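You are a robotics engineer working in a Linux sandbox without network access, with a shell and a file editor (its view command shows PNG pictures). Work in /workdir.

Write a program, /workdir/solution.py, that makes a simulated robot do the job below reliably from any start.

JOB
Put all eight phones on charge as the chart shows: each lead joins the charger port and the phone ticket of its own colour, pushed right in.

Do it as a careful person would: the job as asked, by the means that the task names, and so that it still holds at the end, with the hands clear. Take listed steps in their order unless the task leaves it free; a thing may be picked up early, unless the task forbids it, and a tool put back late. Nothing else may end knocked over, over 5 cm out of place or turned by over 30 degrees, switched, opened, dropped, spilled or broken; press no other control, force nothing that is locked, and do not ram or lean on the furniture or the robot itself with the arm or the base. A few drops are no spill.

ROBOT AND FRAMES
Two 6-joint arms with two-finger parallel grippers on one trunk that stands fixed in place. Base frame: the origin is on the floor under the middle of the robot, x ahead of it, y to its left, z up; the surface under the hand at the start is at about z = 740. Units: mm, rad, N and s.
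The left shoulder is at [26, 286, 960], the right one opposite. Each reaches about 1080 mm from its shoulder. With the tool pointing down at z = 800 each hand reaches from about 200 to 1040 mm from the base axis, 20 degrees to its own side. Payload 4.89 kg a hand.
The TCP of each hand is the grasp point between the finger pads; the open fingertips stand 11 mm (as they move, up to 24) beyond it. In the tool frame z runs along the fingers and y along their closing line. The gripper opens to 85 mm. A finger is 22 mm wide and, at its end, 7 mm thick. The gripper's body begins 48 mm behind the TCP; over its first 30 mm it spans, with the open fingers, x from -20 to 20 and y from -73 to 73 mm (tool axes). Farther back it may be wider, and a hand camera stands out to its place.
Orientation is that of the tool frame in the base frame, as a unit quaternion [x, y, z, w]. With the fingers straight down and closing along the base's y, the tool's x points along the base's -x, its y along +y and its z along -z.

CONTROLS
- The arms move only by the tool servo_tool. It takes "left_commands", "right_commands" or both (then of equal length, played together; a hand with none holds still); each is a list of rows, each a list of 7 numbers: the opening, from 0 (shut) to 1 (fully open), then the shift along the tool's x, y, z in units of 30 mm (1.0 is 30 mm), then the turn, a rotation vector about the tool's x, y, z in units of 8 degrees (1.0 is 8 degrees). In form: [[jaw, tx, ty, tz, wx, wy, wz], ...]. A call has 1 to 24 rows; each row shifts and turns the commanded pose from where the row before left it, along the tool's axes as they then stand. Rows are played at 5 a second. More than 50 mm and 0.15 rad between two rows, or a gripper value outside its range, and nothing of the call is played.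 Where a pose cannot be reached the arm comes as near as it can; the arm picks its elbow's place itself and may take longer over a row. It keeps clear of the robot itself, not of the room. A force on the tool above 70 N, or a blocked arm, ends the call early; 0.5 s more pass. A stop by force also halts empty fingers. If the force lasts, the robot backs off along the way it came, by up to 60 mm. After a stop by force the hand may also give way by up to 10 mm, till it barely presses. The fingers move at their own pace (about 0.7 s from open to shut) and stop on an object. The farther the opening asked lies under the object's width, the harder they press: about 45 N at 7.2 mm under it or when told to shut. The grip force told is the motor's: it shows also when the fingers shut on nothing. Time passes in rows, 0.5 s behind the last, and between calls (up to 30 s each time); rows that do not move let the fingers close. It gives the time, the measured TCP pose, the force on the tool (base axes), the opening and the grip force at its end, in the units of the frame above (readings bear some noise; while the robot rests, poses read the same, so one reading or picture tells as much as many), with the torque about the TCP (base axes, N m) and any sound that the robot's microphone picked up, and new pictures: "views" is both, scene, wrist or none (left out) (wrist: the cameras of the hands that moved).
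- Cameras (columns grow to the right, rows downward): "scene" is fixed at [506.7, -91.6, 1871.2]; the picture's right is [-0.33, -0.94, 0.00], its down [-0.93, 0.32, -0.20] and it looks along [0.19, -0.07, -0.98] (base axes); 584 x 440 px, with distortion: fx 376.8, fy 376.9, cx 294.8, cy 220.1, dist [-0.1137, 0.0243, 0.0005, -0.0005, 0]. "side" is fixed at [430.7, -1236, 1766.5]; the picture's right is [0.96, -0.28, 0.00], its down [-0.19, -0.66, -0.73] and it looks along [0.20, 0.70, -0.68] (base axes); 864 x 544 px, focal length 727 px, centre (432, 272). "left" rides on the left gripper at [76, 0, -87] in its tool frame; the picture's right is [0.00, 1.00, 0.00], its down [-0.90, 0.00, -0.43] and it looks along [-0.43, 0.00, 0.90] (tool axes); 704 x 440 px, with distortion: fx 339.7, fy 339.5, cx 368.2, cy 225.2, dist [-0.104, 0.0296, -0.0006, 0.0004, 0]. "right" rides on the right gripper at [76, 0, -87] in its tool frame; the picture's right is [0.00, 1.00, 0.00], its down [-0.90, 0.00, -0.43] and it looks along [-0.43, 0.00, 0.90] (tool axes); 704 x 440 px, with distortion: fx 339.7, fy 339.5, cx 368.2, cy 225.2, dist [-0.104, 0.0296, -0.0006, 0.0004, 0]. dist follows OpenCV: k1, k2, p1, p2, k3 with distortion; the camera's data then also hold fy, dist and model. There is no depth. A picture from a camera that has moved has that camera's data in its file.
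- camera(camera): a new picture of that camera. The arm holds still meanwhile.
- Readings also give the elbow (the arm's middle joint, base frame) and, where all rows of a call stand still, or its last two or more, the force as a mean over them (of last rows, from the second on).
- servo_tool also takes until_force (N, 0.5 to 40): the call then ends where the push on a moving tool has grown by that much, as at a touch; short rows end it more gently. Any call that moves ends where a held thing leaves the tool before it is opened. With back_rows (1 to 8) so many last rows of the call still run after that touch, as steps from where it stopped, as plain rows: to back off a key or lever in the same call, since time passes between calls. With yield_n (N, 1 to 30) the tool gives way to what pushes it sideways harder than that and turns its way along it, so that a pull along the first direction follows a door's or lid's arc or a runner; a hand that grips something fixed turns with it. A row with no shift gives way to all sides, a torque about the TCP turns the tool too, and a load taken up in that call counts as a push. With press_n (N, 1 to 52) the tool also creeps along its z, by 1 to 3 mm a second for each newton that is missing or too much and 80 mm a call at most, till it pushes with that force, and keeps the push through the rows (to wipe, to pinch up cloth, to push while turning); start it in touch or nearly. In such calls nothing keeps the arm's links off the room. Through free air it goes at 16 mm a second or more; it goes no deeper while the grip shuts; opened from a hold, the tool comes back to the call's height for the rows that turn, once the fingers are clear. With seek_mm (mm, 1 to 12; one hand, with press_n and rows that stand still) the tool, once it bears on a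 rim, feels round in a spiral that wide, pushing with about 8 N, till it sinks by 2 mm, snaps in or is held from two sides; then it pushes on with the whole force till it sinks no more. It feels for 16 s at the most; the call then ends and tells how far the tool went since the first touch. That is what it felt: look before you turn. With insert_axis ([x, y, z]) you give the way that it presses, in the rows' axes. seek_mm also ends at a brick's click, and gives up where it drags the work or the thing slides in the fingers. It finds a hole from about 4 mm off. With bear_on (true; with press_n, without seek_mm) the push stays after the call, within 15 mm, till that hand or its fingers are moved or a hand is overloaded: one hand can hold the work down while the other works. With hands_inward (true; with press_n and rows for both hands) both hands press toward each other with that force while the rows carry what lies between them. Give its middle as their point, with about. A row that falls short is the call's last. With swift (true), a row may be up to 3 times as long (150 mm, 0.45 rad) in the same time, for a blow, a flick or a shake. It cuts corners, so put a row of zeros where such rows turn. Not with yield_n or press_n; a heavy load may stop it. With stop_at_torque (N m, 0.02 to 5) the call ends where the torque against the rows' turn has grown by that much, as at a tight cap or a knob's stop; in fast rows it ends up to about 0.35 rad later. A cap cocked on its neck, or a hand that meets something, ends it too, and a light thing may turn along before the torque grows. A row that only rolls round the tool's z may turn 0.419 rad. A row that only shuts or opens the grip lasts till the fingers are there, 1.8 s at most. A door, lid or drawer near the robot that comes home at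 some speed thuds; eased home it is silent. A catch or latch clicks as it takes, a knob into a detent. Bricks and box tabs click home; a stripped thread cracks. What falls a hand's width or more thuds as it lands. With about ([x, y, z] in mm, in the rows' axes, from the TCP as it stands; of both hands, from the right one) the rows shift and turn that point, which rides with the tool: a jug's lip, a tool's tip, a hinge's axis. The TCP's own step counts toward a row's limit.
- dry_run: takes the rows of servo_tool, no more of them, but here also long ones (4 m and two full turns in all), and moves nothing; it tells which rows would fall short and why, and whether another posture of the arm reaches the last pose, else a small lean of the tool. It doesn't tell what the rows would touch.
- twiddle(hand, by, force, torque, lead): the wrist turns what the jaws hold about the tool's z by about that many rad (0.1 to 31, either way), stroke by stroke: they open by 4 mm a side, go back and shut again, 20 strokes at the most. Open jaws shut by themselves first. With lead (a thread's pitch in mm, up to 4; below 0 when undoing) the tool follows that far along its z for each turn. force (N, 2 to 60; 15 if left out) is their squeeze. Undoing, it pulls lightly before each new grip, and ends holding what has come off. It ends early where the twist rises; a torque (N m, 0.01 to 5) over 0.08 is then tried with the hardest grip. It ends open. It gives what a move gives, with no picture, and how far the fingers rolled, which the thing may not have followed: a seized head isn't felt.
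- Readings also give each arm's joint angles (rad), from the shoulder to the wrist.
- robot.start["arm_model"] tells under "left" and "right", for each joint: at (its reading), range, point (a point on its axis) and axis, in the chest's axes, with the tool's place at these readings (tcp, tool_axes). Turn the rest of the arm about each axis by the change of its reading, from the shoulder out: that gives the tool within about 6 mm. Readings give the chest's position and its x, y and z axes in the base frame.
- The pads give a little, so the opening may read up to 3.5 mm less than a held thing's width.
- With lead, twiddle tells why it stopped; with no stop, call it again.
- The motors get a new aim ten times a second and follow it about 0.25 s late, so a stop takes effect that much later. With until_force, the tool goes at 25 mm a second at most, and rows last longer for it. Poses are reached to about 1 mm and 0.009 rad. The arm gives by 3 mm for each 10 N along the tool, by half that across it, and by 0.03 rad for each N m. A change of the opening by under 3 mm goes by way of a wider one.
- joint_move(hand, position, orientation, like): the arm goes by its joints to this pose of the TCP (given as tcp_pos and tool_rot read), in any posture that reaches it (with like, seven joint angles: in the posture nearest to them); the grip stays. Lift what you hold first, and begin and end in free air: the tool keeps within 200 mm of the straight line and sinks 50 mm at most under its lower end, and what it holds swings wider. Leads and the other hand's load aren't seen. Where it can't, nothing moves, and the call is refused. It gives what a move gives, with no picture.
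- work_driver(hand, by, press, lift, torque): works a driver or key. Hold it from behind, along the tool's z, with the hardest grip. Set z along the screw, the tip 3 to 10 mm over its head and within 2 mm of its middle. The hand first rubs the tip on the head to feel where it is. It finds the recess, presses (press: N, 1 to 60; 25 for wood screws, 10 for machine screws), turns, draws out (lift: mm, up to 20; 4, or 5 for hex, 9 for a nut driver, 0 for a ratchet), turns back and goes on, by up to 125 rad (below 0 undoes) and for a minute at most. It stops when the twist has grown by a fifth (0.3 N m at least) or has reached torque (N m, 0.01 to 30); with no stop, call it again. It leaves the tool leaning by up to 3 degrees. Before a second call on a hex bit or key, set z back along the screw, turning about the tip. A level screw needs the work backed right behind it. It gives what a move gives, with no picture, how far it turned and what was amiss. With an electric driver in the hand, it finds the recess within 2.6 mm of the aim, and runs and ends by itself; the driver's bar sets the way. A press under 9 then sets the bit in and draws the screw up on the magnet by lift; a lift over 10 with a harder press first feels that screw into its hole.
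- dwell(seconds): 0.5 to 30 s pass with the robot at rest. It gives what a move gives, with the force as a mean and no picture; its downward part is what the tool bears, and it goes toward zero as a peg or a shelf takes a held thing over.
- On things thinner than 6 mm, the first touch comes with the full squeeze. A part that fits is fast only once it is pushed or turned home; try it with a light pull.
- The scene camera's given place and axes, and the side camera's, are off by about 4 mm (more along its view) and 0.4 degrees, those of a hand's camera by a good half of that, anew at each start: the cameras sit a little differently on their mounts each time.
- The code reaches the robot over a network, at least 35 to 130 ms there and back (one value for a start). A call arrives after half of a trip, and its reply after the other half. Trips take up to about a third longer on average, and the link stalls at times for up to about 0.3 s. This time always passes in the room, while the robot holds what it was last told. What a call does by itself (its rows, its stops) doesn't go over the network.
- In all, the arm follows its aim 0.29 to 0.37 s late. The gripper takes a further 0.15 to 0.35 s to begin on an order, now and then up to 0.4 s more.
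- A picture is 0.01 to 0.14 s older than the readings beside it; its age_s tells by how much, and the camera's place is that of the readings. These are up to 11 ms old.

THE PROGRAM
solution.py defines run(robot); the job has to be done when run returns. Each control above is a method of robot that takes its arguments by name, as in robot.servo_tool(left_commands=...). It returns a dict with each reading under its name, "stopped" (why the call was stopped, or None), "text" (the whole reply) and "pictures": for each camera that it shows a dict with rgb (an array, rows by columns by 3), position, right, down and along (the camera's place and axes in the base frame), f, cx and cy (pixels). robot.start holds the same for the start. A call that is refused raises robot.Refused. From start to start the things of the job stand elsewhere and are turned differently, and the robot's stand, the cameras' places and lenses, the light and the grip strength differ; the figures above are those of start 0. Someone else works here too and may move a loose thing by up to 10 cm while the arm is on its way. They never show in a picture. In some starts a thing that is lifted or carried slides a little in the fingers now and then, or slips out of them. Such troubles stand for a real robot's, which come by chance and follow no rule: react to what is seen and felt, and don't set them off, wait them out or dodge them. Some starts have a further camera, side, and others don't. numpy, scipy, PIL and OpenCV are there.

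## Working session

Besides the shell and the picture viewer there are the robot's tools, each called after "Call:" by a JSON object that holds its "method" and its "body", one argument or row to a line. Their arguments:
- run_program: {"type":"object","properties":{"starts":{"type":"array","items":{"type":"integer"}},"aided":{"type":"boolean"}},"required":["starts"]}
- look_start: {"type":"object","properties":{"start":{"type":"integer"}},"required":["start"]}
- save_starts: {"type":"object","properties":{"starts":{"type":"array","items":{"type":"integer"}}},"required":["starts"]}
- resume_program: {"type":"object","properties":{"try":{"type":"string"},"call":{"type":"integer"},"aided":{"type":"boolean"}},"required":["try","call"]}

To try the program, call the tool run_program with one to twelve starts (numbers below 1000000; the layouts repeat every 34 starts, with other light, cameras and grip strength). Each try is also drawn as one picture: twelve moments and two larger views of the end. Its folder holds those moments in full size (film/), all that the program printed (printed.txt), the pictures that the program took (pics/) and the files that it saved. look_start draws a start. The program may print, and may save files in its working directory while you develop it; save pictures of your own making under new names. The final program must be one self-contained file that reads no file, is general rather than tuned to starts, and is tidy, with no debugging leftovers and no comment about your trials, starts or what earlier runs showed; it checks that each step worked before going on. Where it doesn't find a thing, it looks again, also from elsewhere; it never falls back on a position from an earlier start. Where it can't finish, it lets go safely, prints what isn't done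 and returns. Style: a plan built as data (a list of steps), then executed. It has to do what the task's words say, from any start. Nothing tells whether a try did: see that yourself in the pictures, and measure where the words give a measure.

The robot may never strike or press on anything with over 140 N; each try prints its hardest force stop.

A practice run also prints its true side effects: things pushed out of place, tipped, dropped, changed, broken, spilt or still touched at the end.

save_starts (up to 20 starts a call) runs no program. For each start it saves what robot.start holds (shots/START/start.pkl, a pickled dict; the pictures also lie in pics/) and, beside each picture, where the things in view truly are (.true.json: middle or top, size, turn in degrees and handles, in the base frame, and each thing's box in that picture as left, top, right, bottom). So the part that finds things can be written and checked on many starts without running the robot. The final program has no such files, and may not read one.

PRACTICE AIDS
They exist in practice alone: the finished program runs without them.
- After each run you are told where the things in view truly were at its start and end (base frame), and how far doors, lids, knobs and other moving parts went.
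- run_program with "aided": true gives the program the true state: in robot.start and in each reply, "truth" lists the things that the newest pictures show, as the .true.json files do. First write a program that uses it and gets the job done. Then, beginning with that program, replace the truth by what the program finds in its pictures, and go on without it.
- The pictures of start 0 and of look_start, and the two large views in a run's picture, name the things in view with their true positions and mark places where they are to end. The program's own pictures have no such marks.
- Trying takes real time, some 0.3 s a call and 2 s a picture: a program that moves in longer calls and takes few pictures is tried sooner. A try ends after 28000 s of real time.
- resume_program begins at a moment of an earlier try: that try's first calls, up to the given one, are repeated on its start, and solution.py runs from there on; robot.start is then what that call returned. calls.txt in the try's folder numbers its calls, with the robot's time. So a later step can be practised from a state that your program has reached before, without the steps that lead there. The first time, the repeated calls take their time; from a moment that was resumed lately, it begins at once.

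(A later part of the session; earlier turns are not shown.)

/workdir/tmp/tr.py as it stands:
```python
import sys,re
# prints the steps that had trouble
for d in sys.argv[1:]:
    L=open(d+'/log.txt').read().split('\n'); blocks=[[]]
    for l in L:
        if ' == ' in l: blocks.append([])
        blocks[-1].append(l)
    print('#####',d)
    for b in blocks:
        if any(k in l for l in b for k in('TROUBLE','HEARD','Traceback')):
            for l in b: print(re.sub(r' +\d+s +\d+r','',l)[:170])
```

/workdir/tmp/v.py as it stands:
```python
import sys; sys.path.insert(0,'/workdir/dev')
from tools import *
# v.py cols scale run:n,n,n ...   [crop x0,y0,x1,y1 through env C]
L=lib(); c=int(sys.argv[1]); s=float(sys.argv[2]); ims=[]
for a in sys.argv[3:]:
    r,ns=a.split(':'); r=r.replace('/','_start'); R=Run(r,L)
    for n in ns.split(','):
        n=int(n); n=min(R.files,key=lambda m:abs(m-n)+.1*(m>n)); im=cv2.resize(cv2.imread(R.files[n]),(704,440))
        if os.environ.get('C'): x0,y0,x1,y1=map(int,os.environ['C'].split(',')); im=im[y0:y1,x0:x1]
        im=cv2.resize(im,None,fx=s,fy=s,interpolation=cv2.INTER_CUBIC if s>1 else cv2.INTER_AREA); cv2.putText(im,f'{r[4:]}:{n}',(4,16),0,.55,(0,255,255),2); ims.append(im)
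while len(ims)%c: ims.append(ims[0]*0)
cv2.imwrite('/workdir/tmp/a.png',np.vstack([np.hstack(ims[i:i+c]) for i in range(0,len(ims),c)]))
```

Call:
{"method": "run_program", "body": {
  "starts": [0,2,7,8,1,3,27,29]
}}

```text
start 0: the program ran to its end; ended at 734 s after 419 calls; force stops 0; side effects: none; picture: runs/011_start0/film.png
truly, at the start (base frame, mm): orange lead middle [769.0, -44.0, 779.0]; orange usb plug middle [799.0, 29.0, 744.0], turned -23.0 degrees; orange phone plug middle [832.0, 15.0, 743.0], turned -23.0 degrees; red lead middle [598.0, 37.0, 742.0]; red usb plug middle [598.0, 138.0, 744.0], turned -11.0 degrees; red phone plug middle [634.0, 134.0, 744.0], turned -11.0 degrees; yellow lead middle [710.0, -320.0, 742.0]; yellow usb plug middle [697.0, -420.0, 744.0], turned -176.0 degrees; yellow phone plug middle [733.0, -417.0, 743.0], turned -175.0 degrees; blue lead middle [709.0, 116.0, 742.0]; blue usb plug middle [677.0, 212.0, 744.0], turned 8.0 degrees; blue phone plug middle [712.0, 217.0, 743.0], turned 8.0 degrees; green lead middle [742.0, -607.0, 742.0]; green usb plug middle [775.0, -703.0, 744.0], turned -151.0 degrees; green phone plug middle [807.0, -688.0, 744.0], turned -151.0 degrees; pink lead middle [619.0, -240.0, 742.0]
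truly, at the end (base frame, mm): orange lead middle [592.0, -75.0, 754.0]; orange usb plug middle [659.0, -46.0, 748.0], turned 60.0 degrees; orange phone plug middle [676.0, -21.0, 748.0], turned 65.0 degrees; red lead middle [749.0, -17.0, 771.0]; red usb plug middle [768.0, -72.0, 770.0], turned -90.0 degrees; red phone plug middle [851.0, -36.0, 813.0], turned -90.0 degrees; yellow lead middle [765.0, -102.0, 783.0]; yellow usb plug middle [768.0, -162.0, 770.0], turned -91.0 degrees; yellow phone plug middle [849.0, -111.0, 811.0], turned -90.0 degrees; blue lead middle [731.0, -199.0, 767.0]; blue usb plug middle [769.0, -253.0, 770.0], turned -90.0 degrees; blue phone plug middle [849.0, -199.0, 810.0], turned 90.0 degrees; green lead middle [742.0, -275.0, 774.0]; green usb plug middle [768.0, -208.0, 770.0], turned -90.0 degrees; green phone plug middle [851.0, -274.0, 814.0], turned -90.0 degrees; pink lead middle [764.0, -390.0, 775.0]
Not done: [('orange', 'charger'), ('orange', 'phone')] 14 ['thud']
troubles 7 real 1413 cpu 118

start 2: the program ran to its end; ended at 932 s after 539 calls; force stops 1, the hardest at 70 N; side effects: none; picture: runs/011_start2/film.png
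truly, at the start (base frame, mm): orange lead middle [763.0, -213.0, 742.0]; orange usb plug middle [736.0, -116.0, 744.0], turned 5.0 degrees; orange phone plug middle [772.0, -113.0, 743.0], turned 5.0 degrees; red lead middle [766.0, -10.0, 743.0]; red usb plug middle [754.0, 90.0, 745.0], turned -4.0 degrees; red phone plug middle [791.0, 92.0, 744.0], turned -4.0 degrees; yellow lead middle [717.0, -315.0, 742.0]; yellow usb plug middle [712.0, -417.0, 744.0], turned -172.0 degrees; yellow phone plug middle [747.0, -411.0, 743.0], turned -172.0 degrees; blue lead middle [759.0, 110.0, 742.0]; blue usb plug middle [735.0, 209.0, 744.0], turned 4.0 degrees; blue phone plug middle [771.0, 211.0, 743.0], turned 4.0 degrees; green lead middle [816.0, -487.0, 742.0]; green usb plug middle [830.0, -573.0, 744.0], turned 174.0 degrees; green phone plug middle [865.0, -579.0, 744.0], turned 174.0 degrees; pink lead middle [646.0, -426.0, 742.0]
truly, at the end (base frame, mm): orange lead middle [795.0, -72.0, 767.0]; orange usb plug middle [818.0, -167.0, 769.0], turned -91.0 degrees; orange phone plug middle [899.0, -11.0, 810.0], turned -90.0 degrees; red lead middle [702.0, -133.0, 747.0]; red usb plug middle [796.0, -112.0, 753.0], turned -90.0 degrees; red phone plug middle [799.0, -104.0, 744.0], turned -70.0 degrees; yellow lead middle [767.0, -331.0, 763.0]; yellow usb plug middle [818.0, -213.0, 770.0], turned -89.0 degrees; yellow phone plug middle [787.0, -402.0, 776.0], turned -151.0 degrees; blue lead middle [789.0, -238.0, 785.0]; blue usb plug middle [818.0, -302.0, 770.0], turned -90.0 degrees; blue phone plug middle [897.0, -248.0, 810.0], turned -91.0 degrees; green lead middle [787.0, -333.0, 786.0]; green usb plug middle [818.0, -258.0, 771.0], turned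 -88.0 degrees; green phone plug middle [901.0, -324.0, 814.0], turned 90.0 degrees; pink lead middle [815.0, -440.0, 773.0]
Not done: [('yellow', 'phone'), ('red', 'charger'), ('red', 'phone')] 13 ['pop']
troubles 14 real 1854 cpu 131

start 7: the program ran to its end; ended at 842 s after 465 calls; force stops 0; side effects: none; picture: runs/011_start7/film.png
truly, at the start (base frame, mm): orange lead middle [710.0, -139.0, 742.0]; orange usb plug middle [669.0, -46.0, 744.0], turned 14.0 degrees; orange phone plug middle [704.0, -38.0, 743.0], turned 14.0 degrees; red lead middle [673.0, 131.0, 742.0]; red usb plug middle [649.0, 230.0, 744.0], turned 3.0 degrees; red phone plug middle [685.0, 234.0, 744.0], turned 3.0 degrees; yellow lead middle [692.0, -313.0, 742.0]; yellow usb plug middle [711.0, -412.0, 744.0], turned -159.0 degrees; yellow phone plug middle [744.0, -399.0, 743.0], turned -159.0 degrees; blue lead middle [559.0, 66.0, 742.0]; blue usb plug middle [558.0, 167.0, 744.0], turned -10.0 degrees; blue phone plug middle [593.0, 161.0, 743.0], turned -10.0 degrees; green lead middle [692.0, -491.0, 742.0]; green usb plug middle [732.0, -585.0, 744.0], turned -147.0 degrees; green phone plug middle [763.0, -567.0, 744.0], turned -147.0 degrees; pink lead middle [548.0, -300.0, 742.0]
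truly, at the end (base frame, mm): orange lead middle [744.0, -21.0, 773.0]; orange usb plug middle [768.0, -117.0, 770.0], turned -93.0 degrees; orange phone plug middle [849.0, 39.0, 810.0], turned -90.0 degrees; red lead middle [747.0, -13.0, 783.0]; red usb plug middle [769.0, -72.0, 770.0], turned -90.0 degrees; red phone plug middle [851.0, -36.0, 814.0], turned -90.0 degrees; yellow lead middle [754.0, -95.0, 774.0]; yellow usb plug middle [768.0, -162.0, 770.0], turned -94.0 degrees; yellow phone plug middle [849.0, -111.0, 811.0], turned -90.0 degrees; blue lead middle [671.0, -282.0, 778.0]; blue usb plug middle [768.0, -252.0, 770.0], turned -91.0 degrees; blue phone plug middle [620.0, -218.0, 750.0], turned -96.0 degrees; green lead middle [731.0, -277.0, 784.0]; green usb plug middle [768.0, -208.0, 770.0], turned -89.0 degrees; green phone plug middle [851.0, -274.0, 813.0], turned -90.0 degrees; pink lead middle [761.0, -393.0, 777.0]
Not done: [('blue', 'phone')] 15 []
troubles 7 real 1647 cpu 114

start 8: the program ran to its end; ended at 821 s after 444 calls; force stops 0; side effects: none; picture: runs/011_start8/film.png
truly, at the start (base frame, mm): orange lead middle [781.0, -112.0, 742.0]; orange usb plug middle [723.0, -29.0, 744.0], turned 25.0 degrees; orange phone plug middle [756.0, -14.0, 743.0], turned 25.0 degrees; red lead middle [782.0, 169.0, 742.0]; red usb plug middle [825.0, 261.0, 744.0], turned -36.0 degrees; red phone plug middle [856.0, 242.0, 744.0], turned -36.0 degrees; yellow lead middle [790.0, -278.0, 742.0]; yellow usb plug middle [778.0, -378.0, 744.0], turned -176.0 degrees; yellow phone plug middle [814.0, -376.0, 743.0], turned -176.0 degrees; blue lead middle [670.0, 73.0, 742.0]; blue usb plug middle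 [597.0, 143.0, 744.0], turned 36.0 degrees; blue phone plug middle [626.0, 164.0, 743.0], turned 36.0 degrees; green lead middle [792.0, -489.0, 742.0]; green usb plug middle [788.0, -591.0, 744.0], turned -172.0 degrees; green phone plug middle [824.0, -588.0, 744.0], turned -172.0 degrees; pink lead middle [691.0, -235.0, 742.0]
truly, at the end (base frame, mm): orange lead middle [799.0, 76.0, 768.0]; orange usb plug middle [818.0, -17.0, 770.0], turned -90.0 degrees; orange phone plug middle [899.0, 139.0, 810.0], turned -90.0 degrees; red lead middle [797.0, 87.0, 784.0]; red usb plug middle [818.0, 27.0, 770.0], turned -90.0 degrees; red phone plug middle [901.0, 64.0, 814.0], turned -90.0 degrees; yellow lead middle [796.0, -1.0, 777.0]; yellow usb plug middle [818.0, -63.0, 770.0], turned -91.0 degrees; yellow phone plug middle [898.0, -11.0, 811.0], turned -90.0 degrees; blue lead middle [785.0, -106.0, 769.0]; blue usb plug middle [818.0, -152.0, 770.0], turned -90.0 degrees; blue phone plug middle [897.0, -100.0, 810.0], turned -90.0 degrees; green lead middle [784.0, -170.0, 776.0]; green usb plug middle [818.0, -108.0, 770.0], turned -90.0 degrees; green phone plug middle [901.0, -174.0, 813.0], turned -90.0 degrees; pink lead middle [818.0, -291.0, 773.0]
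Not done: [] 16 []
troubles 6 real 1599 cpu 109

start 1: the program ran to its end; ended at 944 s after 508 calls; force stops 0; side effects: none; picture: runs/011_start1/film.png
truly, at the start (base frame, mm): orange lead middle [814.0, -11.0, 743.0]; orange usb plug middle [814.0, 62.0, 744.0], turned 33.0 degrees; orange phone plug middle [845.0, 82.0, 743.0], turned 33.0 degrees; red lead middle [757.0, 145.0, 742.0]; red usb plug middle [715.0, 237.0, 744.0], turned 14.0 degrees; red phone plug middle [750.0, 249.0, 744.0], turned 14.0 degrees; yellow lead middle [781.0, -318.0, 742.0]; yellow usb plug middle [728.0, -403.0, 744.0], turned 157.0 degrees; yellow phone plug middle [761.0, -417.0, 743.0], turned 157.0 degrees; blue lead middle [669.0, 128.0, 742.0]; blue usb plug middle [599.0, 201.0, 744.0], turned 34.0 degrees; blue phone plug middle [629.0, 221.0, 743.0], turned 34.0 degrees; green lead middle [865.0, -489.0, 742.0]; green usb plug middle [843.0, -589.0, 744.0], turned 178.0 degrees; green phone plug middle [879.0, -592.0, 744.0], turned 178.0 degrees; pink lead middle [670.0, -276.0, 742.0]
truly, at the end (base frame, mm): orange lead middle [806.0, 25.0, 767.0]; orange usb plug middle [818.0, -68.0, 770.0], turned -90.0 degrees; orange phone plug middle [899.0, 88.0, 810.0], turned -89.0 degrees; red lead middle [798.0, 37.0, 781.0]; red usb plug middle [818.0, -23.0, 770.0], turned -90.0 degrees; red phone plug middle [901.0, 13.0, 814.0], turned -90.0 degrees; yellow lead middle [800.0, -54.0, 778.0]; yellow usb plug middle [818.0, -113.0, 770.0], turned -90.0 degrees; yellow phone plug middle [899.0, -61.0, 810.0], turned -90.0 degrees; blue lead middle [665.0, -172.0, 748.0]; blue usb plug middle [691.0, -124.0, 746.0], turned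 -90.0 degrees; blue phone plug middle [760.0, -132.0, 750.0], turned -59.0 degrees; green lead middle [766.0, -177.0, 774.0]; green usb plug middle [809.0, -203.0, 746.0], turned -112.0 degrees; green phone plug middle [865.0, -222.0, 806.0], turned -92.0 degrees; pink lead middle [816.0, -340.0, 775.0]
Not done: [('blue', 'phone')] 15 ['pop', 'pop']
troubles 10 real 1701 cpu 152

start 3: the program ran to its end; ended at 1229 s after 641 calls; force stops 0; side effects: none; picture: runs/011_start3/film.png
truly, at the start (base frame, mm): orange lead middle [758.0, -71.0, 756.0]; orange usb plug middle [723.0, 7.0, 744.0], turned 39.0 degrees; orange phone plug middle [751.0, 29.0, 743.0], turned 39.0 degrees; red lead middle [685.0, 215.0, 742.0]; red usb plug middle [728.0, 306.0, 744.0], turned -36.0 degrees; red phone plug middle [759.0, 287.0, 744.0], turned -36.0 degrees; yellow lead middle [746.0, -323.0, 742.0]; yellow usb plug middle [701.0, -405.0, 744.0], turned 146.0 degrees; yellow phone plug middle [731.0, -425.0, 743.0], turned 146.0 degrees; blue lead middle [550.0, 149.0, 742.0]; blue usb plug middle [520.0, 245.0, 744.0], turned 7.0 degrees; blue phone plug middle [555.0, 249.0, 743.0], turned 7.0 degrees; green lead middle [768.0, -469.0, 743.0]; green usb plug middle [794.0, -529.0, 744.0], turned 171.0 degrees; green phone plug middle [830.0, -537.0, 744.0], turned 171.0 degrees; pink lead middle [628.0, -177.0, 742.0]
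truly, at the end (base frame, mm): orange lead middle [668.0, -277.0, 746.0]; orange usb plug middle [623.0, -206.0, 747.0], turned 41.0 degrees; orange phone plug middle [598.0, -209.0, 745.0], turned 76.0 degrees; red lead middle [745.0, 38.0, 781.0]; red usb plug middle [768.0, -23.0, 770.0], turned -90.0 degrees; red phone plug middle [850.0, 15.0, 813.0], turned -91.0 degrees; yellow lead middle [755.0, -50.0, 774.0]; yellow usb plug middle [768.0, -112.0, 770.0], turned -91.0 degrees; yellow phone plug middle [849.0, -61.0, 811.0], turned -90.0 degrees; blue lead middle [654.0, -197.0, 758.0]; blue usb plug middle [768.0, -203.0, 770.0], turned -90.0 degrees; blue phone plug middle [634.0, -89.0, 746.0], turned 10.0 degrees; green lead middle [673.0, -253.0, 761.0]; green usb plug middle [768.0, -158.0, 770.0], turned -90.0 degrees; green phone plug middle [613.0, -373.0, 747.0], turned 101.0 degrees; pink lead middle [764.0, -341.0, 775.0]
Not done: [('orange', 'phone'), ('green', 'phone'), ('blue', 'phone')] 13 ['pop', 'thud']
troubles 21 real 2216 cpu 163

start 27: the program ran to its end; ended at 915 s after 513 calls; force stops 0; side effects: none; picture: runs/011_start27/film.png
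truly, at the start (base frame, mm): orange lead middle [770.0, -90.0, 742.0]; orange usb plug middle [720.0, -2.0, 744.0], turned 20.0 degrees; orange phone plug middle [754.0, 10.0, 743.0], turned 20.0 degrees; red lead middle [783.0, 284.0, 742.0]; red usb plug middle [799.0, 384.0, 744.0], turned -19.0 degrees; red phone plug middle [834.0, 374.0, 744.0], turned -19.0 degrees; yellow lead middle [705.0, -76.0, 742.0]; yellow usb plug middle [718.0, -160.0, 744.0], turned -177.0 degrees; yellow phone plug middle [754.0, -158.0, 743.0], turned -177.0 degrees; blue lead middle [639.0, 227.0, 742.0]; blue usb plug middle [580.0, 310.0, 744.0], turned 25.0 degrees; blue phone plug middle [613.0, 325.0, 743.0], turned 25.0 degrees; green lead middle [818.0, -277.0, 742.0]; green usb plug middle [849.0, -362.0, 744.0], turned -169.0 degrees; green phone plug middle [885.0, -358.0, 744.0], turned -169.0 degrees; pink lead middle [641.0, -68.0, 742.0]
truly, at the end (base frame, mm): orange lead middle [800.0, 128.0, 775.0]; orange usb plug middle [818.0, 33.0, 770.0], turned -94.0 degrees; orange phone plug middle [899.0, 189.0, 810.0], turned -90.0 degrees; red lead middle [797.0, 137.0, 782.0]; red usb plug middle [818.0, 77.0, 770.0], turned -90.0 degrees; red phone plug middle [901.0, 114.0, 814.0], turned -90.0 degrees; yellow lead middle [810.0, 7.0, 820.0]; yellow usb plug middle [819.0, -12.0, 770.0], turned -90.0 degrees; yellow phone plug middle [899.0, 38.0, 811.0], turned -89.0 degrees; blue lead middle [788.0, -39.0, 778.0]; blue usb plug middle [818.0, -102.0, 770.0], turned -90.0 degrees; blue phone plug middle [899.0, -49.0, 811.0], turned -90.0 degrees; green lead middle [820.0, -275.0, 742.0]; green usb plug middle [849.0, -362.0, 744.0], turned -170.0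 degrees; green phone plug middle [885.0, -358.0, 744.0], turned -168.0 degrees; pink lead middle [810.0, -238.0, 780.0]
Not done: [('green', 'charger'), ('green', 'phone')] 14 []
troubles 21 real 1662 cpu 149

start 29: the program ran to its end; ended at 834 s after 458 calls; force stops 0; side effects: none; picture: runs/011_start29/film.png
truly, at the start (base frame, mm): orange lead middle [667.0, -161.0, 742.0]; orange usb plug middle [695.0, -65.0, 744.0], turned -26.0 degrees; orange phone plug middle [728.0, -79.0, 743.0], turned -27.0 degrees; red lead middle [746.0, 142.0, 742.0]; red usb plug middle [705.0, 235.0, 744.0], turned 13.0 degrees; red phone plug middle [739.0, 246.0, 744.0], turned 13.0 degrees; yellow lead middle [794.0, -296.0, 742.0]; yellow usb plug middle [808.0, -396.0, 744.0], turned -162.0 degrees; yellow phone plug middle [843.0, -385.0, 743.0], turned -162.0 degrees; blue lead middle [649.0, 91.0, 742.0]; blue usb plug middle [636.0, 190.0, 744.0], turned -16.0 degrees; blue phone plug middle [671.0, 180.0, 743.0], turned -16.0 degrees; green lead middle [797.0, -474.0, 742.0]; green usb plug middle [789.0, -574.0, 744.0], turned -177.0 degrees; green phone plug middle [825.0, -574.0, 744.0], turned -177.0 degrees; pink lead middle [590.0, -154.0, 744.0]
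truly, at the end (base frame, mm): orange lead middle [793.0, 77.0, 772.0]; orange usb plug middle [818.0, -17.0, 770.0], turned -90.0 degrees; orange phone plug middle [898.0, 138.0, 810.0], turned -88.0 degrees; red lead middle [632.0, -89.0, 745.0]; red usb plug middle [670.0, 16.0, 745.0], turned -36.0 degrees; red phone plug middle [650.0, -9.0, 744.0], turned -8.0 degrees; yellow lead middle [728.0, -21.0, 768.0]; yellow usb plug middle [818.0, -62.0, 770.0], turned -91.0 degrees; yellow phone plug middle [817.0, -9.0, 795.0], turned -91.0 degrees; blue lead middle [794.0, -115.0, 772.0]; blue usb plug middle [818.0, -153.0, 770.0], turned -88.0 degrees; blue phone plug middle [899.0, -99.0, 811.0], turned -90.0 degrees; green lead middle [790.0, -163.0, 776.0]; green usb plug middle [808.0, -61.0, 746.0], turned -41.0 degrees; green phone plug middle [901.0, -174.0, 813.0], turned -90.0 degrees; pink lead middle [800.0, -205.0, 767.0]
Not done: [('red', 'phone')] 15 ['pop', 'pop']
troubles 8 real 1602 cpu 122
```

```bash
cd /workdir && python tmp/tr.py runs/011_start0 runs/011_start7 runs/011_start8
```

```text
##### runs/011_start0
  26 p26 == orange charger
  30 p30 sight right [27.8 265.5 4.0 65.4 -0.1 0.4] 0.96 -> [26.3 265.9 4.0 67.0 0.0 0.0] 0.96
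  30 p30 TROUBLE there is no room to grip the plug
  36 p36 pinch right [-25.5 152.8 87.6 13.4 0.0 0.0] 14.00 cost 118.23 3.94 85
  39 p36 down [0.6 0.0 0.1 0.0 0.1 -0.1] [-0.2 -0.4 -0.9] False
  40 p36 pinched 1.60
  40 p36 drag to [-234.0 302.0] [-265.0 273.1] 13.44
  42 p36 dragged [-264.3 273.7 29.2 13.4 0.1 -0.1] None
  44 p36 == orange charger
  50 p50 sight right [-139.6 275.6 4.0 37.9 -0.0 0.1] 0.59 -> [-142.1 278.8 4.0 44.7 -0.0 0.0] 0.34
  54 p54 sight right [-112.6 254.2 4.0 24.2 0.1 0.3] 0.51 -> [-138.3 273.5 4.0 33.6 -0.0 -0.0] 0.34
  72 p72 TROUBLE the plug wasn't found
  78 p78 pinch right [-218.3 275.1 29.8 -20.9 0.0 0.0] 14.00 cost 37.14 0.04 795
  81 p78 down [0.2 1.2 -0.2 -0.0 0.1 -0.1] [-0.6 -0.3 0.4] False
  82 p78 pinched 1.30
  82 p78 drag to [-142.0 182.0] [-216.7 210.5] -20.89
  83 p78 dragged [-216.6 209.9 29.5 -21.0 0.1 0.0] None
  85 p78 == orange charger
  91 p91 sight right [-138.0 273.1 4.0 45.2 0.1 0.2] 0.60 -> [-141.6 272.9 8.3 49.2 -0.6 -64.3] 0.75
  91 p91 TROUBLE the plug stands askew
  97 p97 pinch right [-231.6 209.6 24.3 6.3 0.0 0.0] 14.00 cost 63.08 0.18 585
 100 p97 down [0.4 0.1 0.5 -0.2 -0.2 -0.1] [-0.3 0.2 0.2] False
 101 p97 pinched 2.90
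 101 p97 drag to [-234.0 312.0] [-265.0 299.8] 6.35
 102 p97 dragged [-264.8 299.0 28.6 6.7 0.5 0.1] None
 104 p97 == orange charger
 110 p110 sight right [-162.1 262.1 4.0 -27.4 -0.1 -1.2] 0.70 -> [-163.3 263.2 4.0 -24.8 -24.6 -4.8] 0.55
 110 p110 grip [-175.5 268.8 28.7 -24.8 -6.6 0.0] 21.00 149.64
 110 p110 TROUBLE other leads crowd the plug
 116 p116 pinch right [-220.0 310.0 24.3 -44.2 0.0 0.0] 14.00 cost 27.66 0.16 670
 119 p116 down [-1.5 0.8 -0.1 0.1 -0.4 0.1] [-1.0 1.3 2.1] False
 120 p116 pinched 1.30
 120 p116 drag to [-142.0 200.0] [-194.7 251.2] -44.18
 121 p116 dragged [-194.9 251.5 28.8 -44.2 0.3 -0.2] None
 123 p116 == orange charger
 129 p129 sight right [-126.8 252.9 4.0 16.1 0.0 1.2] 0.79 -> [-130.7 251.5 9.9 17.7 -14.4 56.4] 0.85
 129 p129 TROUBLE the plug stands askew
 135 p135 pinch right [-202.6 261.9 24.3 -45.4 0.0 0.0] 14.00 cost 25.78 0.00 710
 138 p135 down [-0.0 0.2 0.1 -0.1 -0.3 0.0] [0.0 1.1 0.0] True
 139 p135 pinched 1.50
 139 p135 drag to [-214.0 178.0] [-265.0 229.7] -45.40
 140 p135 dragged [-264.4 229.7 28.4 -45.5 -0.3 0.0] None
 157 p154 == yellow phone
 163 p163 sight right [-123.4 -28.8 3.3 -96.4 -0.5 -0.8] 0.88 -> [-123.0 -28.8 3.3 -94.5 -0.0 -0.0] 0.79
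 163 p163 grip [-120.7 -15.0 24.5 -94.5 0.0 0.0] 19.50 99.13
 163 p163 TROUBLE other leads crowd the plug
 169 p169 pinch right [-119.4 16.9 24.3 -90.3 0.0 0.0] 14.00 cost 67.31 30.16 305
 172 p169 down [0.3 -0.1 2.1 0.1 0.3 -0.2] [-0.8 0.3 0.2] True
 173 p169 pinched 2.80
 173 p169 drag to [-230.0 -4.0] [-222.0 41.2] -100.00
 174 p169 dragged [-222.0 41.3 27.5 -100.0 0.2 0.0] None
 176 p169 == yellow phone
 179 p178 HEARD thud
 182 p182 sight right [-25.3 -15.8 3.3 172.3 -0.5 0.1] 0.77 -> None 0.00
 188 p188 sight right [-208.9 -63.8 3.3 -33.2 -0.3 1.4] 0.88 -> [-208.2 -65.2 3.3 -33.5 -0.0 -0.0] 0.78
 188 p188 grip [-222.3 -55.8 24.5 -33.5 0.0 0.0] 17.00 75.81
 188 p188 TROUBLE other leads crowd the plug
 194 p194 pinch right [-245.7 -17.9 24.3 -130.4 0.0 0.0] 14.00 cost 13.10 0.00 560
 197 p194 down [0.8 0.2 0.2 0.1 -0.1 0.2] [-0.1 0.4 -0.1] False
 198 p194 pinched 2.90
 198 p194 drag to [-234.0 16.0] [-223.5 75.5] -100.00
 199 p194 dragged [-223.9 75.5 28.3 -100.4 0.1 0.2] None
##### runs/011_start7
 124 p121 == white charger
 128 p128 sight right [-180.8 -393.7 4.0 -91.9 -0.1 0.6] 0.67 -> [-181.8 -389.5 11.4 -95.7 11.7 -36.0] 0.59
 128 p128 grip [-180.1 -372.2 26.4 -95.7 11.7 0.0] 26.00 0.00
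 130 p128 down [0.1 0.8 0.8 0.3 0.0 -0.1] [0.7 -0.3 -0.4] False
 131 p128 width 16.00 [-0.7 -1.1 0.9]
 133 p133 hold [14.6 0.0 -19.1] 0.02 seen [1.1 -0.4 -0.6] [0.3 1.0 0.1] 0.30
 135 p133 ready (0, 0) [-0.0 -0.3 -0.8 0.0 -0.4 0.1]
 137 p136 push 6.82 [-0.5 0.2 -0.9] [] True
 139 p136 ready (0, 1.8) [-0.1 0.5 -0.0 0.0 -0.0 0.2]
 140 p136 push 6.77 [-3.0 -0.1 0.4] [] True
 142 p136 ready (0, -1.8) [-0.0 0.3 0.2 0.0 0.2 0.3]
 143 p136 push 6.83 [-2.6 -0.7 0.5] [] True
 145 p136 ready (1.8, 0) [-0.0 0.3 -0.4 -0.1 -0.0 0.0]
 146 p136 push 6.82 [-3.7 -0.3 0.1] [] True
 148 p136 ready (-1.8, 0) [-0.0 -0.3 -0.1 0.5 0.4 -0.0]
 149 p136 push 6.95 [-1.9 0.8 -1.4] [] True
 151 p136 ready (0, 3.6) [-0.1 0.0 -0.3 -0.2 -0.4 -0.2]
 152 p136 push 6.65 [-2.0 0.6 0.6] [] True
 154 p136 ready (0, -3.6) [0.3 0.4 0.6 -0.2 0.2 0.0]
 155 p136 push 7.03 [-1.9 0.5 -0.1] [] True
 160 p136 TROUBLE the plug didn't go in
 287 p284 == green phone
 293 p293 sight right [-175.8 -71.8 4.5 -122.1 -0.1 1.6] 0.92 -> [-175.7 -71.9 4.5 -122.1 0.0 0.0] 0.93
 293 p293 grip [-169.3 -59.3 24.5 -122.1 0.0 0.0] 16.50 72.12
 293 p293 TROUBLE other leads crowd the plug
 299 p299 pinch right [-151.0 -31.4 24.3 -119.5 0.0 0.0] 14.00 cost 49.17 22.03 300
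 302 p299 down [0.1 -0.8 2.8 -0.4 -0.2 0.4] [0.1 -0.3 0.8] True
 303 p299 pinched 1.80
 303 p299 drag to [-172.0 -118.0] [-163.8 -71.3] -100.00
 304 p299 dragged [-164.6 -71.1 28.3 -100.3 0.0 -0.2] None
 323 p320 == blue phone
 329 p329 sight right [-92.7 -6.4 3.2 136.4 -0.0 -0.5] 0.83 -> [-95.3 -5.9 4.2 132.4 -36.4 34.8] 0.80
 329 p329 TROUBLE the plug stands askew
 335 p335 pinch right [-75.5 -27.5 45.8 136.2 0.0 0.0] 14.00 cost 167.80 66.06 40
 338 p335 down [0.9 -0.3 -0.2 0.2 0.1 0.1] [0.1 0.1 0.2] False
 339 p335 pinched 1.90
 339 p335 drag to [-166.0 88.0] [-160.9 59.1] 100.00
 340 p335 dragged [-162.1 59.4 29.2 100.3 -0.2 0.1] None
 342 p335 == blue phone
 348 p348 sight right [-169.2 75.2 3.2 114.5 0.0 -0.0] 0.96 -> [-170.4 75.7 4.8 114.8 -4.0 -28.3] 0.86
 348 p348 grip [-164.5 63.1 24.5 114.8 0.0 0.0] 22.00 0.00
 350 p348 down [1.6 1.6 -1.1 -0.2 -0.3 -0.0] [-0.2 0.6 0.0] True
 351 p348 width 13.60 [-0.5 0.0 1.7]
 353 p353 hold [13.2 0.0 -18.7] 3.77 seen [-0.7 0.1 -0.8] [-0.4 -1.8 0.0] 0.74
 355 p353 ready (0, 0) [0.3 0.6 0.2 0.0 -0.3 -0.1]
 357 p356 push 4.72 [-2.9 -0.5 1.1] [] True
 359 p356 ready (0, 1.8) [-0.4 -0.1 -0.2 -0.4 0.2 0.0]
 360 p356 push 5.21 [-2.4 -0.2 -0.5] [] True
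 362 p356 ready (0, -1.8) [-1.4 0.0 -0.7 0.3 0.1 -0.2]
 363 p356 push 5.27 [-2.4 -1.0 0.1] [] True
 365 p356 ready (1.8, 0) [-0.4 0.2 0.6 -0.3 0.2 -0.4]
 366 p356 push 4.54 [-2.8 -0.2 -1.1] [] True
 368 p356 ready (-1.8, 0) [-0.1 0.4 -0.2 0.3 0.0 -0.2]
 369 p356 push 5.00 [-2.8 0.3 -0.6] [] True
 371 p356 ready (0, 3.6) [-0.9 0.3 -0.1 0.1 0.2 0.1]
 372 p356 push 5.34 [-2.4 0.1 0.2] [] True
 374 p356 ready (0, -3.6) [-0.0 -0.9 -0.0 0.2 -0.3 0.2]
 375 p356 push 5.22 [-2.7 0.1 -0.3] [] True
 380 p356 TROUBLE the plug didn't go in
 380 p356 == blue phone
 386 p386 sight right [-121.0 12.1 3.2 45.1 0.1 -0.4] 0.80 -> [-121.8 11.1 5.7 43.8 0.0 -53.1] 0.88
 386 p386 TROUBLE the plug stands askew
 392 p392 pinch right [-125.1 -38.2 25.0 162.2 0.0 0.0] 14.00 cost 5.28 0.00 340
 395 p392 down [0.3 -1.8 -0.4 0.1 -0.0 0.1] [-0.3 -0.2 -0.2] False
 396 p392 pinched 1.60
 396 p392 drag to [-166.0 88.0] [-157.4 39.4] 100.00
 398 p392 dragged [-158.7 38.5 30.0 100.3 0.4 -0.3] None
 400 p392 == blue phone
 406 p406 sight right [-43.7 59.8 3.3 -139.2 0.4 -0.8] 0.57 -> [-27.6 16.7 3.2 -132.7 0.0 -0.0] 0.26
 410 p410 sight right [-1.7 -21.4 3.2 -37.7 0.1 0.1] 0.52 -> [-36.3 8.0 5.6 -107.9 -1.3 -49.7] 0.72
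 410 p410 TROUBLE the plug stands askew
 416 p416 pinch right [-50.3 49.0 31.4 -126.4 0.0 0.0] 14.00 cost 63.85 24.65 260
 419 p416 down [1.4 -0.1 -1.6 -0.2 -0.1 0.2] [0.2 0.0 -0.2] False
 420 p416 pinched 1.70
 420 p416 drag to [-166.0 -132.0] [-158.5 -89.4] -100.00
 421 p416 dragged [-156.8 -90.9 28.8 -99.9 -0.2 -0.1] None
 423 p416 == blue phone
 429 p429 sight right [-148.9 -28.9 3.2 27.8 0.1 -0.7] 0.90 -> [-150.5 -30.3 8.8 27.5 10.1 -39.7] 0.86
 429 p429 grip [-165.8 -38.3 26.1 27.5 10.1 0.0] 22.00 0.00
 431 p429 down [-0.1 0.1 -1.1 0.0 -0.1 -0.1] [0.2 -0.3 0.5] False
 432 p429 width 13.30 [0.2 0.6 0.0]
 434 p434 hold [14.3 -0.0 -19.1] -0.15 seen [1.1 -0.2 -1.8] [-0.7 2.1 0.0] 0.47
 435 p434 ready (0, 0) [0.1 -0.3 0.3 -0.2 0.0 0.1]
 437 p436 push 5.35 [-0.6 1.7 -1.5] [] True
 438 p436 ready (0, 1.8) [0.6 0.2 -0.4 -0.3 -0.5 0.2]
 439 p436 push 5.11 [-2.7 -0.8 0.3] [] True
 441 p436 ready (0, -1.8) [-0.9 0.4 0.3 -0.2 0.0 0.2]
 442 p436 push 5.16 [-1.8 -0.9 -0.9] [] True
 444 p436 ready (1.8, 0) [-0.7 0.1 0.2 0.4 0.1 -0.3]
 445 p436 push 4.76 [-1.1 -0.5 -0.7] [] True
 447 p436 ready (-1.8, 0) [-0.5 0.0 -0.4 -0.1 0.4 0.0]
 448 p436 push 5.05 [-1.7 0.3 -1.0] [] True
 450 p436 ready (0, 3.6) [-0.5 0.7 0.4 -0.2 0.0 0.1]
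 451 p436 push 4.94 [-1.2 -0.5 -0.6] [] True
 453 p436 ready (0, -3.6) [-0.3 -0.4 1.1 0.4 0.3 -0.1]
 454 p436 push 4.93 [-2.9 0.0 -0.5] [] True
 459 p436 TROUBLE the plug didn't go in

##### runs/011_start8
 124 p121 == white charger
 128 p128 sight right [-203.2 -450.5 4.0 -89.2 0.6 -0.0] 0.94 -> [-203.3 -450.0 4.0 -89.0 -0.0 0.0] 0.80
 128 p128 grip [-203.6 -436.0 24.5 -89.0 0.0 0.0] 26.00 0.00
 130 p128 down [-0.0 -1.2 0.6 -0.1 0.3 -0.2] [0.4 -0.6 -1.2] False
 131 p128 width 16.00 [0.0 0.5 -0.4]
 133 p133 hold [12.6 0.0 -21.2] 0.32 seen [-0.1 0.3 0.5] [0.0 0.6 -0.1] 0.42
 134 p133 ready (0, 0) [-0.2 -0.1 0.0 0.2 -0.2 -0.2]
 136 p135 push 10.98 [-5.1 -0.4 1.7] [] True
 138 p135 ready (0, 1.8) [0.4 -0.1 0.2 0.3 -0.1 0.3]
 139 p135 push 8.80 [-0.7 -0.5 0.5] [] True
 141 p135 ready (0, -1.8) [-1.0 0.3 -0.1 0.1 0.3 0.2]
 142 p135 push 1.61 [-0.7 -0.2 0.5] [] True
 143 p135 push 1.61 [-19.6 -1.1 5.5] [] False
 145 p135 ready (1.8, 0) [-0.4 0.1 -0.7 0.1 0.0 -0.2]
 146 p135 push 1.80 [0.6 -0.5 0.2] [] True
 147 p135 push 1.84 [-19.1 -2.2 3.3] [] False
 149 p135 ready (-1.8, 0) [-2.0 0.3 -1.3 0.3 -0.3 0.1]
 150 p135 push 1.97 [-1.1 -0.2 -0.8] [] True
 151 p135 push 1.87 [-18.3 -2.2 2.8] [] False
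 153 p135 ready (0, 3.6) [-1.0 -0.0 -1.0 0.3 -0.8 0.1]
 154 p135 push 8.40 [-2.7 0.2 -0.4] [] True
 156 p135 ready (0, -3.6) [0.0 0.7 0.9 -0.4 0.1 0.0]
 157 p135 push 1.57 [-0.7 0.3 1.2] [] True
 158 p135 push 1.57 [-17.9 -1.7 3.4] [] False
 163 p135 TROUBLE the plug didn't go in
 163 p135 == white charger
 169 p169 sight right [-165.9 -158.8 4.0 -0.0 1.0 0.4] 0.93 -> [-166.2 -158.5 4.0 0.4 0.0 0.0] 0.99
 169 p169 grip [-180.2 -158.6 24.5 0.4 0.0 0.0] 26.00 0.00
 171 p169 down [1.2 -0.3 0.4 0.2 0.1 0.1] [-0.8 -1.0 0.8] False
 172 p169 width 16.00 [0.1 0.6 0.0]
 174 p174 hold [12.7 0.0 -20.9] 0.11 seen [0.8 0.2 -0.7] [-0.1 1.1 -0.0] 0.36
 176 p174 ready (0, 0) [0.5 -0.0 0.4 0.1 0.1 -0.2]
 178 p177 push 1.70 [-0.8 -0.2 0.2] [] True
 179 p177 push 1.60 [-19.8 -0.6 4.8] [] False
 181 p177 ready (0, 1.8) [-3.3 0.2 -0.8 -0.0 -0.7 0.1]
 182 p177 push 1.90 [-2.3 -0.2 -0.5] [] True
 183 p177 push 1.90 [-18.8 -1.4 5.0] [] False
 185 p177 ready (0, -1.8) [-1.0 0.1 -0.8 -0.0 -0.2 -0.3]
 186 p177 push 9.04 [-0.4 0.6 -0.2] [] True
 188 p177 ready (1.8, 0) [0.2 0.3 0.1 -0.0 0.1 -0.3]
 189 p177 push 1.70 [-0.9 -0.9 0.2] [] True
 190 p177 push 1.60 [-19.4 -1.9 5.4] [] False
 192 p177 ready (-1.8, 0) [-2.2 -0.2 -0.5 0.3 -0.1 -0.1]
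 193 p177 push 1.55 [0.2 -0.4 0.3] [] True
 194 p177 push 1.58 [-18.9 -1.4 2.1] [] False
 196 p177 ready (0, 3.6) [-0.6 -0.3 -0.5 -0.1 -0.6 0.1]
 197 p177 push 8.53 [-3.0 0.3 -0.7] [] True
 199 p177 ready (0, -3.6) [-0.2 0.1 0.2 0.4 -0.2 0.0]
 200 p177 push 8.70 [-2.3 0.2 -0.1] [] True
 205 p177 TROUBLE the plug didn't go in
 318 p315 == blue charger
 322 p322 sight right [-231.4 279.0 4.0 126.1 0.4 0.1] 0.97 -> [-231.3 279.5 4.0 121.1 0.0 -0.0] 0.98
 322 p322 grip [-223.6 264.3 24.5 121.1 0.0 0.0] 23.50 271.11
 322 p322 TROUBLE other leads crowd the plug
 328 p328 pinch right [-191.5 201.7 24.3 117.6 0.0 0.0] 14.00 cost 40.68 0.17 325
 331 p328 down [1.4 0.8 -0.0 0.2 -0.3 -0.0] [-0.5 -0.2 -0.2] False
 332 p328 pinched 2.80
 332 p328 drag to [-230.0 336.0] [-189.6 258.5] 117.57
 333 p328 dragged [-189.3 257.6 28.8 117.8 0.2 0.1] None
 335 p328 == blue charger
 341 p341 sight right [-240.7 325.3 4.0 125.2 -0.3 -0.6] 0.96 -> [-241.4 326.4 4.0 125.6 -0.0 0.0] 1.00
 341 p341 grip [-234.2 314.3 24.5 125.6 0.0 0.0] 23.50 233.47
 341 p341 TROUBLE other leads crowd the plug
 347 p347 pinch right [-196.7 300.2 24.3 134.1 0.0 0.0] 14.00 cost 4.90 0.23 275
 350 p347 down [0.3 -1.2 0.3 0.0 0.1 -0.3] [-0.2 0.4 0.6] False
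 351 p347 pinched 2.90
 351 p347 drag to [-230.0 380.0] [-194.0 342.8] 134.03
 352 p347 dragged [-193.9 342.6 28.5 134.1 0.0 0.3] None
 370 p367 == green phone
 376 p376 sight right [-167.3 -82.5 4.5 -118.6 -0.5 -0.1] 0.95 -> [-168.3 -82.6 4.5 -118.8 -0.0 -0.0] 0.98
 376 p376 grip [-162.6 -69.7 24.5 -118.8 0.0 0.0] 16.50 85.64
 376 p376 TROUBLE other leads crowd the plug
 382 p382 pinch right [-141.1 -30.7 24.3 -133.7 0.0 0.0] 22.01 cost 57.36 12.86 280
 385 p382 down [0.2 -0.0 2.7 0.2 0.1 0.2] [-0.6 -0.2 1.0] True
 386 p382 pinched 2.10
 386 p382 drag to [-186.0 -122.0] [-175.8 -64.3] -100.00
 387 p382 dragged [-175.2 -64.2 29.1 -100.1 0.1 0.1] None
 406 p403 == blue phone
 412 p412 sight right [-81.9 27.8 3.3 109.0 -0.3 -0.0] 0.95 -> [-86.4 29.3 13.7 105.4 -10.6 -12.7] 0.88
 412 p412 grip [-84.0 15.7 34.0 105.4 0.0 0.0] 19.50 51.20
 414 p412 down [0.4 0.1 -0.7 -0.2 0.0 0.2] [0.5 0.8 0.7] False
 415 p412 width 0.00 [0.2 -0.3 0.3]
 417 p412 TROUBLE the fingers shut on nothing
```

```bash
cd /workdir && python tmp/v.py 3 0.75 011/8:135,177,225 011/7:136,356,436 011/7:348,386,429
```

```text
(no output)
```

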